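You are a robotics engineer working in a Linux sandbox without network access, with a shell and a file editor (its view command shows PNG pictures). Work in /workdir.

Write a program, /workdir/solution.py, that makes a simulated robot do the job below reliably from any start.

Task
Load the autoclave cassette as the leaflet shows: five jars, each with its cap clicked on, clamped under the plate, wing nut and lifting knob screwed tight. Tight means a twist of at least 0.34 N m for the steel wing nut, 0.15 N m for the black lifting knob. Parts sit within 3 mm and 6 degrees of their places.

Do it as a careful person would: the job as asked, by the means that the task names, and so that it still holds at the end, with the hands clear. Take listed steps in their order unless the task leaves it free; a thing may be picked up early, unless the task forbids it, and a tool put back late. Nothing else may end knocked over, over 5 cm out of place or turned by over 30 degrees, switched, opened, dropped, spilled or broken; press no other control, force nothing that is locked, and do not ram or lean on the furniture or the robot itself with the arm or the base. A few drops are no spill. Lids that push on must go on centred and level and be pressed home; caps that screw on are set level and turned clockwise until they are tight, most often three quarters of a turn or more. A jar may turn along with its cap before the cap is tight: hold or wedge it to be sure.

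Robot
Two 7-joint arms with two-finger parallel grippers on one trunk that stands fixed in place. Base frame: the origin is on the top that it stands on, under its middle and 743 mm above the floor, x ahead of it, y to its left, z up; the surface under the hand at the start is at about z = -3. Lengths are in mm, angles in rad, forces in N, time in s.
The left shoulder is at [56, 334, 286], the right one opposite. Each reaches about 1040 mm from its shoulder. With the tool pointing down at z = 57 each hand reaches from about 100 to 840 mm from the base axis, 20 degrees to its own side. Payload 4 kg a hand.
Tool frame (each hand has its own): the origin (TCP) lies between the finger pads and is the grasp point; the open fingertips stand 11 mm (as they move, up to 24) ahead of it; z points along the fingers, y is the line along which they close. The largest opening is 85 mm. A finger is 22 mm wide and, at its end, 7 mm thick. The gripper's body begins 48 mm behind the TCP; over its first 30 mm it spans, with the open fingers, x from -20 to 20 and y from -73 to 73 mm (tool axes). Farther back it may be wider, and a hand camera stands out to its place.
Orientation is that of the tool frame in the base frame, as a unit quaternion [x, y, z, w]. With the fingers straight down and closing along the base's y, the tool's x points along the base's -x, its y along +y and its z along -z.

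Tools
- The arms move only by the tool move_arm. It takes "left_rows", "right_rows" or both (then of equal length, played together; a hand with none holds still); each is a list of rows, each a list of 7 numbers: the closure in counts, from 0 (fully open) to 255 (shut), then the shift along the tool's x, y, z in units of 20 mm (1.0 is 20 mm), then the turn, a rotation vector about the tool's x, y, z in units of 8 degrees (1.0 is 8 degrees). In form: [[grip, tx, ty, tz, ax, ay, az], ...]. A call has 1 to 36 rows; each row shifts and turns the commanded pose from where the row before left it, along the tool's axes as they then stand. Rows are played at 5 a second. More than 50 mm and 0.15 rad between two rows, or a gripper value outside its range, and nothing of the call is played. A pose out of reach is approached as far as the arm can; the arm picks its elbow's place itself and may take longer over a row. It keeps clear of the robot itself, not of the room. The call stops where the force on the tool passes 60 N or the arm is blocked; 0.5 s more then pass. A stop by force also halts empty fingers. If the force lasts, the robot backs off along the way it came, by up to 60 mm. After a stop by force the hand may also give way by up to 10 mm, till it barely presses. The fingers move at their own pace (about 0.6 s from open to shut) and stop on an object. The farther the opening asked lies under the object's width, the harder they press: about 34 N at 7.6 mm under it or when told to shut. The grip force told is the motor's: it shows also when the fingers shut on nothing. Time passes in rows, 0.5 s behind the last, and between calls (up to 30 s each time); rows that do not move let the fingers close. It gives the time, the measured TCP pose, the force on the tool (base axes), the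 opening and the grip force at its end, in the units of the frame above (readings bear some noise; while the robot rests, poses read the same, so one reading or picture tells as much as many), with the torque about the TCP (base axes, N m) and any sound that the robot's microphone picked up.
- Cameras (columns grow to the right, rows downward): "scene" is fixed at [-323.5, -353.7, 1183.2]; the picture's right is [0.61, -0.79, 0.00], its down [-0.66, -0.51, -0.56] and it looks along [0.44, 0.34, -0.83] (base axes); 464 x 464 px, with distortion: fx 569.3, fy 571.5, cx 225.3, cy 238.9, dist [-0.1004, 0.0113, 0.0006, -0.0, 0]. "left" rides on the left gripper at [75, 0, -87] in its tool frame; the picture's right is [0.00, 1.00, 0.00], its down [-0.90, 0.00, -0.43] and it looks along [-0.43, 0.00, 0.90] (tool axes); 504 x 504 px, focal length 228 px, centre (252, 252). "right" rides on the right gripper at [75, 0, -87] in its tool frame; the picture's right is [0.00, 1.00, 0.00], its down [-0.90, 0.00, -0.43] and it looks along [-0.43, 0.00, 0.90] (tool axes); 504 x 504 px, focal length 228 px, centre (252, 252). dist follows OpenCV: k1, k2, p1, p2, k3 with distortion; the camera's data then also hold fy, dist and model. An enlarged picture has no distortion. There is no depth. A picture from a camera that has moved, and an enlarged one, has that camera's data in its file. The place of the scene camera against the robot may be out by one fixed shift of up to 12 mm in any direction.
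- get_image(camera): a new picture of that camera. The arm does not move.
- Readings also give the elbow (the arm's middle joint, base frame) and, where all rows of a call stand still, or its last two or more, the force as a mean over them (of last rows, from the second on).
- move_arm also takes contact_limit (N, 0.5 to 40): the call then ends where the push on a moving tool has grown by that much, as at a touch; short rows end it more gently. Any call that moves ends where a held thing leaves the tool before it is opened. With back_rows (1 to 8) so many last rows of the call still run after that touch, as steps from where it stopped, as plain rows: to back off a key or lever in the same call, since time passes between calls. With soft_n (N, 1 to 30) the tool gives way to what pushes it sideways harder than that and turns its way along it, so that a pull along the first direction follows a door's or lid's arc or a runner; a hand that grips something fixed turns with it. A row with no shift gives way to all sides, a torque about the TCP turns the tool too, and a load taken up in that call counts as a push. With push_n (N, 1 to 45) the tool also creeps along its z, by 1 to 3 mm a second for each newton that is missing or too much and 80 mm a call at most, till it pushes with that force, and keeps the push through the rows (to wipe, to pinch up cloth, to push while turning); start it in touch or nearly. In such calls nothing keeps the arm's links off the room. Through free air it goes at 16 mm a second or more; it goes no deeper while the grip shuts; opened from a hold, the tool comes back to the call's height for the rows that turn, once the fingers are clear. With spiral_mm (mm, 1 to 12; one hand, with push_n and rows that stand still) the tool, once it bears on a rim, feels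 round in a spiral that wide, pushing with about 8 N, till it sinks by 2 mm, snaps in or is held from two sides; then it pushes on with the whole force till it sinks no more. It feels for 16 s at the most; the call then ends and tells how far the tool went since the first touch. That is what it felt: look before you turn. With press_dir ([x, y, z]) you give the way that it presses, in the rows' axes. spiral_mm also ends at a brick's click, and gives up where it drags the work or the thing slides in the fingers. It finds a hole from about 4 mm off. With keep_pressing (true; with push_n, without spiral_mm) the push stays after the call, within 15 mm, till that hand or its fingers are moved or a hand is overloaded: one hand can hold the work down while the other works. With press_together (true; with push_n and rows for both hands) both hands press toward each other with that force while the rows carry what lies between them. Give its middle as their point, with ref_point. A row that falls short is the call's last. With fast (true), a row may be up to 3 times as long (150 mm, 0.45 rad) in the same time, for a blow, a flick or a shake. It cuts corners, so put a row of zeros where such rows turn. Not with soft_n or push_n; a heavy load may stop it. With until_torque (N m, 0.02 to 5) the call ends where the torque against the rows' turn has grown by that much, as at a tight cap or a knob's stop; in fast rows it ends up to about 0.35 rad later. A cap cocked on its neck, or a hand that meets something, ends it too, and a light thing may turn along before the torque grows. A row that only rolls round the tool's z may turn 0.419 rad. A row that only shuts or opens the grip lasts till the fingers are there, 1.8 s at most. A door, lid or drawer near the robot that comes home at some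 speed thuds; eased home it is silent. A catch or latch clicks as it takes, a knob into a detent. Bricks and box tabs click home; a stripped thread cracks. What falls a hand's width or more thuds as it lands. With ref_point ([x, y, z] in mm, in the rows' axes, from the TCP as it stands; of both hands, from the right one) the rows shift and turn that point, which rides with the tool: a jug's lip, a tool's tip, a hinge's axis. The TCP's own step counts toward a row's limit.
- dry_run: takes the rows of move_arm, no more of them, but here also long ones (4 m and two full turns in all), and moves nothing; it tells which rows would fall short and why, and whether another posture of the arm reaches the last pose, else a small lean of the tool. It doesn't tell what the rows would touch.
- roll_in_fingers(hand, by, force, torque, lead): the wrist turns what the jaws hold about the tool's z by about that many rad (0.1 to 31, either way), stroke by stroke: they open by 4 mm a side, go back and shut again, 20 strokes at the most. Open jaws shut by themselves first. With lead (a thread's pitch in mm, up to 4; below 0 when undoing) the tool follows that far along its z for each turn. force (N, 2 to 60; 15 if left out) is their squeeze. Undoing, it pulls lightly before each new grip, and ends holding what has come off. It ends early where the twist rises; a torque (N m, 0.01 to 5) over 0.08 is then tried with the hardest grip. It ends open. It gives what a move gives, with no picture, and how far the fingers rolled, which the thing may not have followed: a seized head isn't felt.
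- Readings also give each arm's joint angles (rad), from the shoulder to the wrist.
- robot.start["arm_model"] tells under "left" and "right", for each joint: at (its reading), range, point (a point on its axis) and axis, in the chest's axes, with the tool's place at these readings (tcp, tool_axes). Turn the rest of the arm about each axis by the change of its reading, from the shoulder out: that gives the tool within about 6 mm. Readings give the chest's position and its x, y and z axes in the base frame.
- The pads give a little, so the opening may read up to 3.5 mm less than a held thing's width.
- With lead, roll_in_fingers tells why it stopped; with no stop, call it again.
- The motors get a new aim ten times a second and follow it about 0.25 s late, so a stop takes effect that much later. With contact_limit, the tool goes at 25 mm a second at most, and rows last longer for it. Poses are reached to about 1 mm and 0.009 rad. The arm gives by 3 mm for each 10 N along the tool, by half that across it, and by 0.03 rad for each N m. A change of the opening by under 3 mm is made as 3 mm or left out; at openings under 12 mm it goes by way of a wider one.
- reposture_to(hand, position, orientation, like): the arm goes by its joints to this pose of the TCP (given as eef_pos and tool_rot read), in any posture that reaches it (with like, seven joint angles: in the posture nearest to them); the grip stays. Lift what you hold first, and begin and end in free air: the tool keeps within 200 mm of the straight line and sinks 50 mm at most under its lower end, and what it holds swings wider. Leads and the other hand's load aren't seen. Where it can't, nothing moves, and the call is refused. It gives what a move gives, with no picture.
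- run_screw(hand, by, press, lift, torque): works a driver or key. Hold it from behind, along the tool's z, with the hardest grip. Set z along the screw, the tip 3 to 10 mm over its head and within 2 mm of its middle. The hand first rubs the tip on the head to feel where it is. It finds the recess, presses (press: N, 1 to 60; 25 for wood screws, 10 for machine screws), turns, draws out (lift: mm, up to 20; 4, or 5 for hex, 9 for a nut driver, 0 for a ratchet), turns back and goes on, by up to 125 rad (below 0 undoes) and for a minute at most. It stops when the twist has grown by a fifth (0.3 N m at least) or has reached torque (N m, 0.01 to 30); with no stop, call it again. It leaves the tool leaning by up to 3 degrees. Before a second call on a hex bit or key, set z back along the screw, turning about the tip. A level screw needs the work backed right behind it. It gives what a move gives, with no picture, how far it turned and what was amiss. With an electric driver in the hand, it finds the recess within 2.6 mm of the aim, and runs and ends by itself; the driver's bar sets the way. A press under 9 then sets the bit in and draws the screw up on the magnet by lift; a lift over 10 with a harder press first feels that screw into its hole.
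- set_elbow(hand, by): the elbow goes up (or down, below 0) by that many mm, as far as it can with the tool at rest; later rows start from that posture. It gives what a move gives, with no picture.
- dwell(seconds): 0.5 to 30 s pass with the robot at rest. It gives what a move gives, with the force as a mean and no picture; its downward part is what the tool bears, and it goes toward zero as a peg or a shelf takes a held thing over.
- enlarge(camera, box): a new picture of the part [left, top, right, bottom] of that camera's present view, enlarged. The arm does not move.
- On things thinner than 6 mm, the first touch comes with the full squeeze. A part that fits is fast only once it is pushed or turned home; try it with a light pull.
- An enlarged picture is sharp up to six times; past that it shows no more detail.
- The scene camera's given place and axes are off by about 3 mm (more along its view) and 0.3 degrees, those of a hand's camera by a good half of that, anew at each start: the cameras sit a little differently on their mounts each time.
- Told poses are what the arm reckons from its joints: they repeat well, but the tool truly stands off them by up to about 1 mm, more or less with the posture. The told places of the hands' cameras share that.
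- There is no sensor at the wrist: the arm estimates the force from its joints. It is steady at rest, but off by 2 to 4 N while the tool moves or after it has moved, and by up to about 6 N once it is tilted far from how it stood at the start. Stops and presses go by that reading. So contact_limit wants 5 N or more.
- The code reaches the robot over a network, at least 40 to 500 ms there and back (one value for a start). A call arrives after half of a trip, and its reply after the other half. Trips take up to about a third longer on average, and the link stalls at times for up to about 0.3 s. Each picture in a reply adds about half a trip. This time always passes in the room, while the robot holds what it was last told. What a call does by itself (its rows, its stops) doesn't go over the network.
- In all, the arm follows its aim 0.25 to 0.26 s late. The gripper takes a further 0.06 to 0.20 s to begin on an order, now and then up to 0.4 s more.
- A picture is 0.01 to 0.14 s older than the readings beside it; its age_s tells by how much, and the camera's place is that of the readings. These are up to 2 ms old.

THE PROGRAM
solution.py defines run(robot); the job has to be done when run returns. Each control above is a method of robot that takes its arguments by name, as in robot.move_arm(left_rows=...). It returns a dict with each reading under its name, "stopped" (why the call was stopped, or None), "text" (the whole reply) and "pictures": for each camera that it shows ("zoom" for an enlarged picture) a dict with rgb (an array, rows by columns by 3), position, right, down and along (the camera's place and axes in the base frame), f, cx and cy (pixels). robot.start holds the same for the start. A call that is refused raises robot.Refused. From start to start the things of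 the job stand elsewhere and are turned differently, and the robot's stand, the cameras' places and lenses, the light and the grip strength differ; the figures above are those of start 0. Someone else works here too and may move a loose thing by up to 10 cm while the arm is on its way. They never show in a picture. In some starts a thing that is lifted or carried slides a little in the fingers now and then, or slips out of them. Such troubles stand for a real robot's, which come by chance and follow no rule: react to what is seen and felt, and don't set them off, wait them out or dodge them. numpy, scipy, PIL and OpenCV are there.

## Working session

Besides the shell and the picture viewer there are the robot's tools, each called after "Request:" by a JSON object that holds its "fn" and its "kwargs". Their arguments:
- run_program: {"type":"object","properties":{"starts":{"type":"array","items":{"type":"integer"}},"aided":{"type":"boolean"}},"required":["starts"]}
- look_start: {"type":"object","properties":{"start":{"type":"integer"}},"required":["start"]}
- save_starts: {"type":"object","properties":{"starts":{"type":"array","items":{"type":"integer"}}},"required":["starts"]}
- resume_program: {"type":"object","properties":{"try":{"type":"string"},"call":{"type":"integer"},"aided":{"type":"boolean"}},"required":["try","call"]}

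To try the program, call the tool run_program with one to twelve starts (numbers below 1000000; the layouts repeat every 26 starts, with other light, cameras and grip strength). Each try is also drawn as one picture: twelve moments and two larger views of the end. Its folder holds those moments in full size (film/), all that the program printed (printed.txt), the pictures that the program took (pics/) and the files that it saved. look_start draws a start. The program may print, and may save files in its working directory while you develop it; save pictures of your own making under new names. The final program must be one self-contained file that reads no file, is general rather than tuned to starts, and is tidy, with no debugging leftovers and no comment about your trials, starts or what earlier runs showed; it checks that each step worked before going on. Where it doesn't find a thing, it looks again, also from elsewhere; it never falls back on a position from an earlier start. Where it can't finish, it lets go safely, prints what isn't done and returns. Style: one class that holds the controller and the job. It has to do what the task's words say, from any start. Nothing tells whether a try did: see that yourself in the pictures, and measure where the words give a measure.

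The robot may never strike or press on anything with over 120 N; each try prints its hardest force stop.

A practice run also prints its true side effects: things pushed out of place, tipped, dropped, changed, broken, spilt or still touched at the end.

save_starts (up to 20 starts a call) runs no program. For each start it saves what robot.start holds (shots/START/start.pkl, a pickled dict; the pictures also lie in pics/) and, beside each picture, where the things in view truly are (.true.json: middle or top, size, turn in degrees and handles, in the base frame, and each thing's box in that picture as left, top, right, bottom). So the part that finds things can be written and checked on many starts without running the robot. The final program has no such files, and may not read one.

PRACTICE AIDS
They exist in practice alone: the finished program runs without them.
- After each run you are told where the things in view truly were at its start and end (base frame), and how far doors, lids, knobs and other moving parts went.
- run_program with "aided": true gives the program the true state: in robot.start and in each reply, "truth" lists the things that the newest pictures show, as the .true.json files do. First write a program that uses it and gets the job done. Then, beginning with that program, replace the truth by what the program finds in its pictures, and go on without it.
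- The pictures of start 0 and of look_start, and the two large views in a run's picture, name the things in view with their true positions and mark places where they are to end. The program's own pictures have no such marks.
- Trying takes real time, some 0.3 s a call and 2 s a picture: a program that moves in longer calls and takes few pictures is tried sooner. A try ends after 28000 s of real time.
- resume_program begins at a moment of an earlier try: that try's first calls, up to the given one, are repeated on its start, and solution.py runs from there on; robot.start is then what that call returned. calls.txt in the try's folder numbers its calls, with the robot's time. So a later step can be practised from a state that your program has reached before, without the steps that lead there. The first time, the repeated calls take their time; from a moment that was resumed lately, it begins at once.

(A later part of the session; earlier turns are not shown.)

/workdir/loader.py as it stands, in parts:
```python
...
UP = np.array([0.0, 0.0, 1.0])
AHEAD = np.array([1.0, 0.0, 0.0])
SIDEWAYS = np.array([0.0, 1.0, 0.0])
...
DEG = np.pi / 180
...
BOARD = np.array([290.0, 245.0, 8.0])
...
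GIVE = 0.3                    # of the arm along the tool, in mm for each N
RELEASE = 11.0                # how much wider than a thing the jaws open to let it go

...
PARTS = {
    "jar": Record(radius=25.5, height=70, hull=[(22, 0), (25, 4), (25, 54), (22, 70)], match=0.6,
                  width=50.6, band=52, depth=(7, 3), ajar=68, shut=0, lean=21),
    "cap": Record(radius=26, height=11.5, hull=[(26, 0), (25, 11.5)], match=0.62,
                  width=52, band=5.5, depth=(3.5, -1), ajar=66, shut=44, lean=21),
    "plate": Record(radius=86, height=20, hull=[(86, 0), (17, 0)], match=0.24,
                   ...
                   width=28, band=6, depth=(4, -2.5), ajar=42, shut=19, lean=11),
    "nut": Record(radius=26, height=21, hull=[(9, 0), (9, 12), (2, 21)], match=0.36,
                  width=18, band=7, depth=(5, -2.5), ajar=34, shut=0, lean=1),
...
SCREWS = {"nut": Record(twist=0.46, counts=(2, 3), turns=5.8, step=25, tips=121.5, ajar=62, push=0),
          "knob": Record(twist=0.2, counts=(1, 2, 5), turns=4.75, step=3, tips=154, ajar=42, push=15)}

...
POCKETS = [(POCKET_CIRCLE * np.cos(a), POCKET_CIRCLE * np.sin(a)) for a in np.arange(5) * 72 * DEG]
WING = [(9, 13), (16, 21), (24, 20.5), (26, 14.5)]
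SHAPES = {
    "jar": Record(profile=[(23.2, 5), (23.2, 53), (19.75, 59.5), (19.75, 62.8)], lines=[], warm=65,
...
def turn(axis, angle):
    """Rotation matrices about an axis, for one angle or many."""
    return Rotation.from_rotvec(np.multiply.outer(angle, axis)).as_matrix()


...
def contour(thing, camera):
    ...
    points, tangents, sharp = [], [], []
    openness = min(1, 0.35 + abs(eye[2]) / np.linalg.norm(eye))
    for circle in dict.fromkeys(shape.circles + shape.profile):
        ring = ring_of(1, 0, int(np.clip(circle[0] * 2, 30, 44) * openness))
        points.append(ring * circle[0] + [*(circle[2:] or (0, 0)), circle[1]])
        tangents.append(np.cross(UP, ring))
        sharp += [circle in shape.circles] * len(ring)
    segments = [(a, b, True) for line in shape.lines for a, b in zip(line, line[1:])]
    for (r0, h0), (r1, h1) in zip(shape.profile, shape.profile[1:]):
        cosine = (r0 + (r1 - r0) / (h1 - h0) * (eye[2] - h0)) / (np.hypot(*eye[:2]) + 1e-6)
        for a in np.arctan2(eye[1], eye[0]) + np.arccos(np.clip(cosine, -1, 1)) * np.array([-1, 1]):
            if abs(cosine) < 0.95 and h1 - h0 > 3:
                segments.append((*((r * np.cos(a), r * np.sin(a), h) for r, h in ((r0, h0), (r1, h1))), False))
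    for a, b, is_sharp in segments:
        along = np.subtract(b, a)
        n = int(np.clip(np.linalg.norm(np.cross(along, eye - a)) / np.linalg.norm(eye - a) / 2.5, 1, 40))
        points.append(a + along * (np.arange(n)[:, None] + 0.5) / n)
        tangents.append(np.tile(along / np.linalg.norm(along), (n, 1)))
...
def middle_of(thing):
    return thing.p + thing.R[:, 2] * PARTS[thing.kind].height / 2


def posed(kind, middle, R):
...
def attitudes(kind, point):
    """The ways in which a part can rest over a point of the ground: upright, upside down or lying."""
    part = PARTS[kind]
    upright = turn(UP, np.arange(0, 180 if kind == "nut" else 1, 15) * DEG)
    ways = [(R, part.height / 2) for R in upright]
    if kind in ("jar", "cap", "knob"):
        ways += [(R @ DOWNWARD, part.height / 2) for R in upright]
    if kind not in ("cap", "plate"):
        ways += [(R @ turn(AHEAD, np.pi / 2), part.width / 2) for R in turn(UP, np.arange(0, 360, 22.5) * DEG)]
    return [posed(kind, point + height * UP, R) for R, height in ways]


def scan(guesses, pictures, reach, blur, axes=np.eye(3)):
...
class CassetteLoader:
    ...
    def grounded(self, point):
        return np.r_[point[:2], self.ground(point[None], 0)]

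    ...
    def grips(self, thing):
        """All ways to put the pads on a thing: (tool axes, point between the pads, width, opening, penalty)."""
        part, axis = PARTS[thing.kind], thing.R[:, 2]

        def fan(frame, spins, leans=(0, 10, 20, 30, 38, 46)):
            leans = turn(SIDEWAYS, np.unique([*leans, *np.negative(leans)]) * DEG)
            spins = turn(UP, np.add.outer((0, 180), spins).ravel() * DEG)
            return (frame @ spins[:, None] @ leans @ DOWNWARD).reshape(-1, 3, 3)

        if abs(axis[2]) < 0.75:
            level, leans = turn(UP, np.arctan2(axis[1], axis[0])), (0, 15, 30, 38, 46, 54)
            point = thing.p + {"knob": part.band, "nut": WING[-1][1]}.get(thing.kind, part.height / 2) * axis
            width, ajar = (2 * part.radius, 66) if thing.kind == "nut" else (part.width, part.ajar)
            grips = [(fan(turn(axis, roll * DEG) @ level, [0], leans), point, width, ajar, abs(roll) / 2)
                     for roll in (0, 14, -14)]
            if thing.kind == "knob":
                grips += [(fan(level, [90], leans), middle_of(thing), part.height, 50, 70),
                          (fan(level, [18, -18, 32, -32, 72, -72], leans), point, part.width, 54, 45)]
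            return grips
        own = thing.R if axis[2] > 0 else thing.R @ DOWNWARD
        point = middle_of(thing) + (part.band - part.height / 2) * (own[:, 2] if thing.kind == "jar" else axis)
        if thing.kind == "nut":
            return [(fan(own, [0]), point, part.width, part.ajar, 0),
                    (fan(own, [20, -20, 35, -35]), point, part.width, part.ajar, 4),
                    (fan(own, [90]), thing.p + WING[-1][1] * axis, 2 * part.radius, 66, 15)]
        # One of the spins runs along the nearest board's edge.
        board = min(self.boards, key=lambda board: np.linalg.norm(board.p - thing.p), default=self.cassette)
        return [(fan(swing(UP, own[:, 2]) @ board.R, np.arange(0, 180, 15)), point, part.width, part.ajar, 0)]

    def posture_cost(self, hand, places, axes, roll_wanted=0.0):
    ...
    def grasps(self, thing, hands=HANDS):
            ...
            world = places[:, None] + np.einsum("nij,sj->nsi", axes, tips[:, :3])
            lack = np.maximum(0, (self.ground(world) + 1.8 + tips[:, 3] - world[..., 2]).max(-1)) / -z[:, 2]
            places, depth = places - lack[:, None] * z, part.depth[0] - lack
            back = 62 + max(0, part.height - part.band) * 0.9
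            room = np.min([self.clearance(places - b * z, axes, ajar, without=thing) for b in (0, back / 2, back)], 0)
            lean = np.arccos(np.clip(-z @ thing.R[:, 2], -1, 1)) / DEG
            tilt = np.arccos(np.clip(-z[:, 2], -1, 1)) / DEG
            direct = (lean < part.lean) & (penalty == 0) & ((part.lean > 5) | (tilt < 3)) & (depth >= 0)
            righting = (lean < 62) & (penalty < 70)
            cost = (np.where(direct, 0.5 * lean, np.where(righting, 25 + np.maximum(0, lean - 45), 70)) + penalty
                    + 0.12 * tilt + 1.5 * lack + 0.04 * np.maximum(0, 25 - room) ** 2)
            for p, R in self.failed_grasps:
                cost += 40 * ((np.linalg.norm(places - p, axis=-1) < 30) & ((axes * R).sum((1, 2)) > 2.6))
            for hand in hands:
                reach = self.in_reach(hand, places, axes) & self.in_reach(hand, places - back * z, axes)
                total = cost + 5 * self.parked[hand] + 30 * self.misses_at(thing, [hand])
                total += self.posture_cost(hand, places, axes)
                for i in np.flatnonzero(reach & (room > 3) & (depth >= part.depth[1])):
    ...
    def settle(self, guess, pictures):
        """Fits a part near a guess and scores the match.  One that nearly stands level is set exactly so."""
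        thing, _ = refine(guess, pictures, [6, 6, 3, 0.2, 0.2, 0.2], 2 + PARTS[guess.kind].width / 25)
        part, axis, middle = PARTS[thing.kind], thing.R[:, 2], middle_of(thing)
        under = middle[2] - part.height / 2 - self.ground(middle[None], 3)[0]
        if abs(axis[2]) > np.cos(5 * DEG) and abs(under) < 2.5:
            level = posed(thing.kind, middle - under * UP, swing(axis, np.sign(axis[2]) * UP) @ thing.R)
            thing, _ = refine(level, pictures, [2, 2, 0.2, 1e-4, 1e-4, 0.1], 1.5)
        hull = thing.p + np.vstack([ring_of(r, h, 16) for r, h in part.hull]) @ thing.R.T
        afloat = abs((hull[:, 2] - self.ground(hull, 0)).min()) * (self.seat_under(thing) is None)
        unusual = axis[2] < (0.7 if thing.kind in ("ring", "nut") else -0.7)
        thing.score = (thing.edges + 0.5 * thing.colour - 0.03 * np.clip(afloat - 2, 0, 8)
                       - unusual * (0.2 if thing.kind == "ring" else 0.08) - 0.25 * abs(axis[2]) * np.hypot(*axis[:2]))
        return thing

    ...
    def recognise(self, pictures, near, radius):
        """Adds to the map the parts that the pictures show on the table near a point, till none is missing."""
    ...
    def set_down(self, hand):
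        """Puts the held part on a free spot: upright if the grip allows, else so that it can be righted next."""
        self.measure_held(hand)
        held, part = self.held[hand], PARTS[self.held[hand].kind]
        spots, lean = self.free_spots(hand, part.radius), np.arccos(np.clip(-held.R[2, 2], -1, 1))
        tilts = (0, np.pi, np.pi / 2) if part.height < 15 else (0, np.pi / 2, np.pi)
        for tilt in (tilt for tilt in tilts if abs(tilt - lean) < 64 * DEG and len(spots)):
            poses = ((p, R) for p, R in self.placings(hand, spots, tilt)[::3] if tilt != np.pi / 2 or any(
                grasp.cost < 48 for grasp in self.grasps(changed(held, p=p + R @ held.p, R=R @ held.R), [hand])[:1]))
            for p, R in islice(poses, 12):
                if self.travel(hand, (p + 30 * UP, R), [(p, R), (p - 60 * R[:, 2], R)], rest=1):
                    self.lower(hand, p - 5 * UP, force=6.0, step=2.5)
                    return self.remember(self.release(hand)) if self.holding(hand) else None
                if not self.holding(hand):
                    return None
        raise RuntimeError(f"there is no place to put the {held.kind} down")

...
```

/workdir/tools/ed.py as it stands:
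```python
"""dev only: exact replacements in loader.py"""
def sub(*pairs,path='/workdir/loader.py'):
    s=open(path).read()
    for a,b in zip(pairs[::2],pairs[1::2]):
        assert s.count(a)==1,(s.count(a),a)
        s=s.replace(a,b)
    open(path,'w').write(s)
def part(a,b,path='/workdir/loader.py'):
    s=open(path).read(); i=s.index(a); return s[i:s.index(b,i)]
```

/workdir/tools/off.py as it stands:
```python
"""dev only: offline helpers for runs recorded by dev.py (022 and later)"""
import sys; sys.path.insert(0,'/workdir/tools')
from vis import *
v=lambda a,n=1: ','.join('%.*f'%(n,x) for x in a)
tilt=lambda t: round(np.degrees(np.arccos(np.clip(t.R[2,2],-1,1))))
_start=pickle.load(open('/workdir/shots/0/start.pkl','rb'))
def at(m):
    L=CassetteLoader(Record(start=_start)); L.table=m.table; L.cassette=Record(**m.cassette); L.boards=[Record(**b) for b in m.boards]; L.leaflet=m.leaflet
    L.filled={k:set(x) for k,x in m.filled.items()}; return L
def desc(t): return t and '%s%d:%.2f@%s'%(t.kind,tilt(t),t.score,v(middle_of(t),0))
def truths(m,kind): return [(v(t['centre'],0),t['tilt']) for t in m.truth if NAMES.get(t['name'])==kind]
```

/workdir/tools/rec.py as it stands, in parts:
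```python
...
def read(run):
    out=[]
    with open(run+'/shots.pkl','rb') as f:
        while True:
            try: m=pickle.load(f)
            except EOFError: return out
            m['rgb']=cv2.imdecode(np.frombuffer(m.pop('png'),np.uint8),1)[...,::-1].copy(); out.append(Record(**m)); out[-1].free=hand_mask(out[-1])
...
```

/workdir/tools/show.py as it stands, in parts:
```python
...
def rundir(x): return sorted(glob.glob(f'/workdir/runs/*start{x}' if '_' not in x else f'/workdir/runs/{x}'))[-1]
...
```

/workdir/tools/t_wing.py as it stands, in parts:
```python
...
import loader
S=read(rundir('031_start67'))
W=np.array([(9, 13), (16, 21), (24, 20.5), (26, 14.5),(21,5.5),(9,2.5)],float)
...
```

```bash
cd /workdir && python3 - <<'E'
import sys; sys.path.insert(0,'tools')
from ed import *
sub('''WING = [(9, 13), (16, 21), (24, 20.5), (26, 14.5)]
''','''WING_TIP = 14.5
WING = [(9, 13), (16, 21), (24, 20.5), (25.7, WING_TIP), (20.5, 5.5), (9, 2.5)]
''')
sub('''    for (r0, h0), (r1, h1) in zip(shape.profile, shape.profile[1:]):
''','''    if thing.kind == "nut":
        # A wing's edge shows if the face or the rim that meet in it is turned to the camera.
        segments = [(a, b, True) for a, b, _ in segments
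                    if max(a[1] * (eye - a)[1], a[0] * np.cross(np.subtract(b, a), SIDEWAYS) @ (eye - a)) > 0]
    for (r0, h0), (r1, h1) in zip(shape.profile, shape.profile[1:]):
''')
sub('''    if kind not in ("cap", "plate"):
        ways += [(R @ turn(AHEAD, np.pi / 2), part.width / 2) for R in turn(UP, np.arange(0, 360, 22.5) * DEG)]
''','''    if kind not in ("cap", "plate"):
        for tilt, roll in ((90, 15), (90, -15), (128, 0)) if kind == "nut" else ((90, 0),):
            lying = turn(AHEAD, tilt * DEG) @ turn(UP, roll * DEG)
            ways += [(R @ lying, part.width / 2) for R in turn(UP, np.arange(0, 360, 22.5) * DEG)]
''')
sub(part('''        thing.score = (thing.edges''','''        return thing

    def identify'''),
'''        askew = abs(axis[2]) * np.hypot(*axis[:2]) * (thing.kind != "nut" or axis[2] > 0)
        thing.score = (thing.edges + 0.5 * thing.colour - 0.03 * np.clip(afloat - 2, 0, 8)
                       - unusual * (0.2 if thing.kind == "ring" else 0.08) - 0.25 * askew)
''')
sub(part('''            point = thing.p + {"knob": part.band''','''            if thing.kind == "knob":
                grips +='''),
'''            if thing.kind == "nut":
                # One wing tip lies on the ground, where a leaning pad hardly reaches it.
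                return [(fan(level, [0], some), thing.p + WING_TIP * axis, 2 * part.radius, 64, penalty)
                        for some, penalty in ((leans[:1], 0), (leans[1:], 50))]
            point = thing.p + (part.band if thing.kind == "knob" else part.height / 2) * axis
            grips = [(fan(turn(axis, roll * DEG) @ level, [0], leans), point, part.width, part.ajar, abs(roll) / 2)
                     for roll in (0, 14, -14)]
''')
sub('''thing.p + WING[-1][1] * axis, 2 * part.radius, 66, 15)''','''thing.p + WING_TIP * axis, 2 * part.radius, 64, 15)''')
sub('''            righting = (lean < 62) & (penalty < 70)
''','''            lean -= TOPPLE * ((thing.kind == "nut") & (x @ thing.R[:, 2] > 0.7))
            righting = (lean < 62) & (penalty < 70)
''')
sub('''RELEASE = 11.0 ''','''TOPPLE = 32.0                 # the tilt, in degrees, from which the nut falls onto its foot
RELEASE = 11.0 ''')
sub('''        tilts = (0, np.pi, np.pi / 2) if part.height < 15 else (0, np.pi / 2, np.pi)
''','''        tilts = np.radians((0, TOPPLE, 90) if held.kind == "nut" else (0, 180, 90) if part.height < 15 else (0, 90, 180))
''','grasp.cost < 48','grasp.cost < 55')
sub('"knob": Record(twist=0.2,','"knob": Record(twist=0.26,')
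E
cat > tools/t_nut.py <<'E'
import sys; sys.path.insert(0,'tools')
from off import *
for r in sys.argv[1:]:
    S=read(rundir(r)); L=at([m for m in S if m.leaflet][0]); P=[m for m in S if m.tag=='survey' and 'find_cassette' not in m.by]
    T={}
    for m in S[:60]:
        for t in m.truth:
            if t['name'] in NAMES and m.t<P[-1].t+1: T[tuple(t['centre'])]=NAMES[t['name']]
    c=np.array([k for k in T if T[k]=='nut'][0]); PARTS['nut'].match=0
    t=L.identify(L.grounded(c+(5,-6,0)),['nut'],P)
    rng=np.random.default_rng(0); F=[]
    pts=[b.p+b.R@(BOARD*(x/2,y/2,0)) for b in L.boards for x,y in((1,1),(-1,1),(-1,-1),(1,-1),(-1,0))]+[s+d for s in (*L.shoulder.values(),np.zeros(3)) for d in ((55,50,0),(55,-50,0))]+[np.array(k) for k in T if T[k] in('knob','plate')]
    for p in pts:
        if np.linalg.norm((p-c)[:2])>50:
            f=L.identify(L.grounded(p),['nut'],P)
            if f: F.append(f)
    F.sort(key=lambda f:-f.score)
    print(r[-2:],'true %.2f T%d e%.0f'%(t.score,tilt(t),np.linalg.norm(middle_of(t)-c)),'false',*['%.2f/%d'%(f.score,tilt(f)) for f in F[:2]],flush=True)
E
(python3 tools/t_nut.py 031_start{65,66,67,70,71,72} 024_start43 > out/a.txt 2>&1 &  python3 tools/t_nut.py 031_start{73,75,76} 028_start{52,58,62} 027_start34 > out/b.txt 2>&1; wait); cat out/a.txt out/b.txt
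```

```text
65 true 0.61 T0 e1 false 0.15/3 0.15/129
66 true 0.61 T0 e1 false 0.22/96 0.21/113
67 true 0.57 T0 e2 false 0.19/9 0.18/87
70 true 0.53 T0 e1 false 0.18/8 0.15/119
71 true 0.61 T0 e1 false 0.32/0 0.25/0
72 true 0.49 T0 e1 false 0.14/0 0.14/88
43 true 0.59 T0 e1 false 0.29/124 0.18/7
73 true 0.60 T0 e1 false 0.17/13 0.16/13
75 true 0.66 T0 e1 false 0.20/5 0.16/126
76 true 0.50 T0 e5 false 0.19/7 0.18/5
52 true 0.53 T0 e1 false 0.19/3 0.17/79
58 true 0.51 T0 e2 false 0.21/87 0.12/84
62 true 0.54 T0 e1 false 0.18/115 0.15/122
34 true 0.47 T0 e1 false 0.21/115 0.16/80
```

```bash
cd /workdir && grep -c "slipped out" runs/02[4-8]*/log.txt runs/031*/log.txt | sed 's/runs.//; s/.log.txt//; s/_start/_/' | tr '\n' ' '; echo; grep -H "left the tool" runs/02[1-8]*/stops.txt runs/031*/stops.txt | grep -v "'jaws'" | cut -c6-110; python3 - <<'E'
import sys; sys.path.insert(0,'tools')
from ed import *
sub('match=0.36','match=0.33')
from off import *
S=read(rundir('031_start67'))
G={}
for m in S:
    if m.tag in('search','around') and m.t>520:
        k=list(G)[-1] if G else None
        if not k or k[0]!=m.tag or m.tag=='search' and m.hand=='right' and G[k][-1].hand=='left': k=(m.tag,round(m.t)); G[k]=[]
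        G[k].append(m)
for k,P in G.items():
    L=at(P[-1]); c=[t for m in P for t in m.truth if NAMES.get(t['name'])=='nut']
    if not c: print(k,'none'); continue
    c=c[-1]; t=L.identify(L.grounded(np.array(c['centre'])+(4,4,0)),['nut'],P); 
    if k[0]=='around': L.recognise(P,np.array(c['centre']),260)
    print(k,c['centre'],c['tilt'],desc(t),[desc(x) for x in L.things])
E
```

```text
024_27:1 024_33:2 024_38:1 024_43:1 025_27:0 025_32:0 025_34:1 025_42:0 025_48:0 025_51:0 026_34:0 027_32:0 027_34:0 027_48:0 028_52:0 028_54:0 028_55:0 028_57:0 028_58:0 028_61:0 028_62:0 028_63:0 031_55:2 031_65:0 031_66:0 031_67:1 031_70:0 031_71:0 031_72:0 031_73:0 031_75:1 031_76:0 
021_start33/stops.txt:  t272 l ['pick', 'pick', 'fetch'] [311.2, 116.4, 163.9] [0.1, -0.6, -0.6] stopped 
021_start43/stops.txt:  t381 l ['lower', 'sink', 'seat_cap'] [387.3, 104.2, 105.5] [1.6, -1.1, -1.7] stop
021_start43/stops.txt:  t504 r ['pick', 'pick', 'fetch'] [426.8, 221.1, 44.1] [2.6, -1.1, -2.1] stopped i
024_start27/stops.txt:  t415 l ['play', 'pick', 'pick'] [546.7, 350.8, 95.7] [0.9, 1.3, -0.1] stopped in 
024_start33/stops.txt:  t299 r ['play', 'follow', 'travel'] [261.6, 166.2, 179.1] [0.0, 1.2, -0.2] stoppe
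024_start33/stops.txt:  t741 r ['play', 'follow', 'travel'] [383.0, -230.1, 146.4] [0.8, 2.1, -0.2] stopp
024_start38/stops.txt:  t244 l ['play', 'pick', 'pick'] [203.9, 574.6, 149.7] [0.9, 0.6, -0.1] stopped in
024_start43/stops.txt:  t116 l ['play', 'pick', 'pick'] [513.0, 537.0, 139.1] [-0.5, 0.2, -2.4] stopped i
025_start32/stops.txt:  t486 l ['play', 'pick', 'pick'] [314.5, -141.7, 81.1] [-1.7, -0.4, 1.4] stopped i
025_start34/stops.txt:  t303 l ['play', 'pick', 'pick'] [523.8, 286.7, 147.5] [0.5, 0.8, -0.5] stopped in
027_start32/stops.txt:  t535 l ['play', 'lower', 'caught'] [314.8, -141.5, 30.6] [-1.2, 1.3, 0.0] stopped
031_start55/stops.txt:  t223 l ['play', 'pick', 'pick'] [290.4, 551.3, 150.4] [2.5, -1.2, 0.7] stopped in
031_start55/stops.txt:  t314 l ['play', 'pick', 'pick'] [24.0, 494.7, 138.6] [0.1, -0.5, -0.5] stopped in
031_start67/stops.txt:  t524 l ['play', 'pick', 'pick'] [197.9, -253.5, 101.8] [0.0, 0.3, -0.5] stopped i
031_start75/stops.txt:  t309 r ['play', 'follow', 'travel'] [314.5, 86.6, 144.4] [0.4, 1.0, -0.8] stoppedTraceback (most recent call last):
  File "<stdin>", line 16, in <module>
  File "/workdir/loader.py", line 944, in recognise
    on_table = (self.room_distance(grid) > 10) & (x < np.where(y > -225, -10, 160))
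                ~~~~~~~~~~~~~~~~~~^^^^^^
  File "/workdir/loader.py", line 736, in room_distance
    x, y, z = np.moveaxis((points - self.sill.p) @ self.sill.R, -1, 0)
                                    ^^^^^^^^^^^
AttributeError: 'NoneType' object has no attribute 'p'
```

```bash
cd /workdir && ls && cat tools/off.py && cat tools/t_nut.py && wc -l loader.py && cat solution.py
```

```text
__pycache__
loader.py
out
pics
runs
shots
solution.py
start0
tools
"""dev only: offline helpers for runs recorded by dev.py (022 and later)"""
import sys; sys.path.insert(0,'/workdir/tools')
from vis import *
v=lambda a,n=1: ','.join('%.*f'%(n,x) for x in a)
tilt=lambda t: round(np.degrees(np.arccos(np.clip(t.R[2,2],-1,1))))
_start=pickle.load(open('/workdir/shots/0/start.pkl','rb'))
def at(m):
    L=CassetteLoader(Record(start=_start)); L.table=m.table; L.cassette=Record(**m.cassette); L.boards=[Record(**b) for b in m.boards]; L.leaflet=m.leaflet
    L.filled={k:set(x) for k,x in m.filled.items()}; return L
def desc(t): return t and '%s%d:%.2f@%s'%(t.kind,tilt(t),t.score,v(middle_of(t),0))
def truths(m,kind): return [(v(t['centre'],0),t['tilt']) for t in m.truth if NAMES.get(t['name'])==kind]
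import sys; sys.path.insert(0,'tools')
from off import *
for r in sys.argv[1:]:
    S=read(rundir(r)); L=at([m for m in S if m.leaflet][0]); P=[m for m in S if m.tag=='survey' and 'find_cassette' not in m.by]
    T={}
    for m in S[:60]:
        for t in m.truth:
            if t['name'] in NAMES and m.t<P[-1].t+1: T[tuple(t['centre'])]=NAMES[t['name']]
    c=np.array([k for k in T if T[k]=='nut'][0]); PARTS['nut'].match=0
    t=L.identify(L.grounded(c+(5,-6,0)),['nut'],P)
    rng=np.random.default_rng(0); F=[]
    pts=[b.p+b.R@(BOARD*(x/2,y/2,0)) for b in L.boards for x,y in((1,1),(-1,1),(-1,-1),(1,-1),(-1,0))]+[s+d for s in (*L.shoulder.values(),np.zeros(3)) for d in ((55,50,0),(55,-50,0))]+[np.array(k) for k in T if T[k] in('knob','plate')]
    for p in pts:
        if np.linalg.norm((p-c)[:2])>50:
            f=L.identify(L.grounded(p),['nut'],P)
            if f: F.append(f)
    F.sort(key=lambda f:-f.score)
    print(r[-2:],'true %.2f T%d e%.0f'%(t.score,tilt(t),np.linalg.norm(middle_of(t)-c)),'false',*['%.2f/%d'%(f.score,tilt(f)) for f in F[:2]],flush=True)
1570 loader.py
import sys; sys.path.insert(0,'/workdir/tools')
import dev, contextlib
def run(robot):
    with open('log.txt','w',buffering=1) as f, contextlib.redirect_stdout(f), contextlib.redirect_stderr(f): dev.run(robot)
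```

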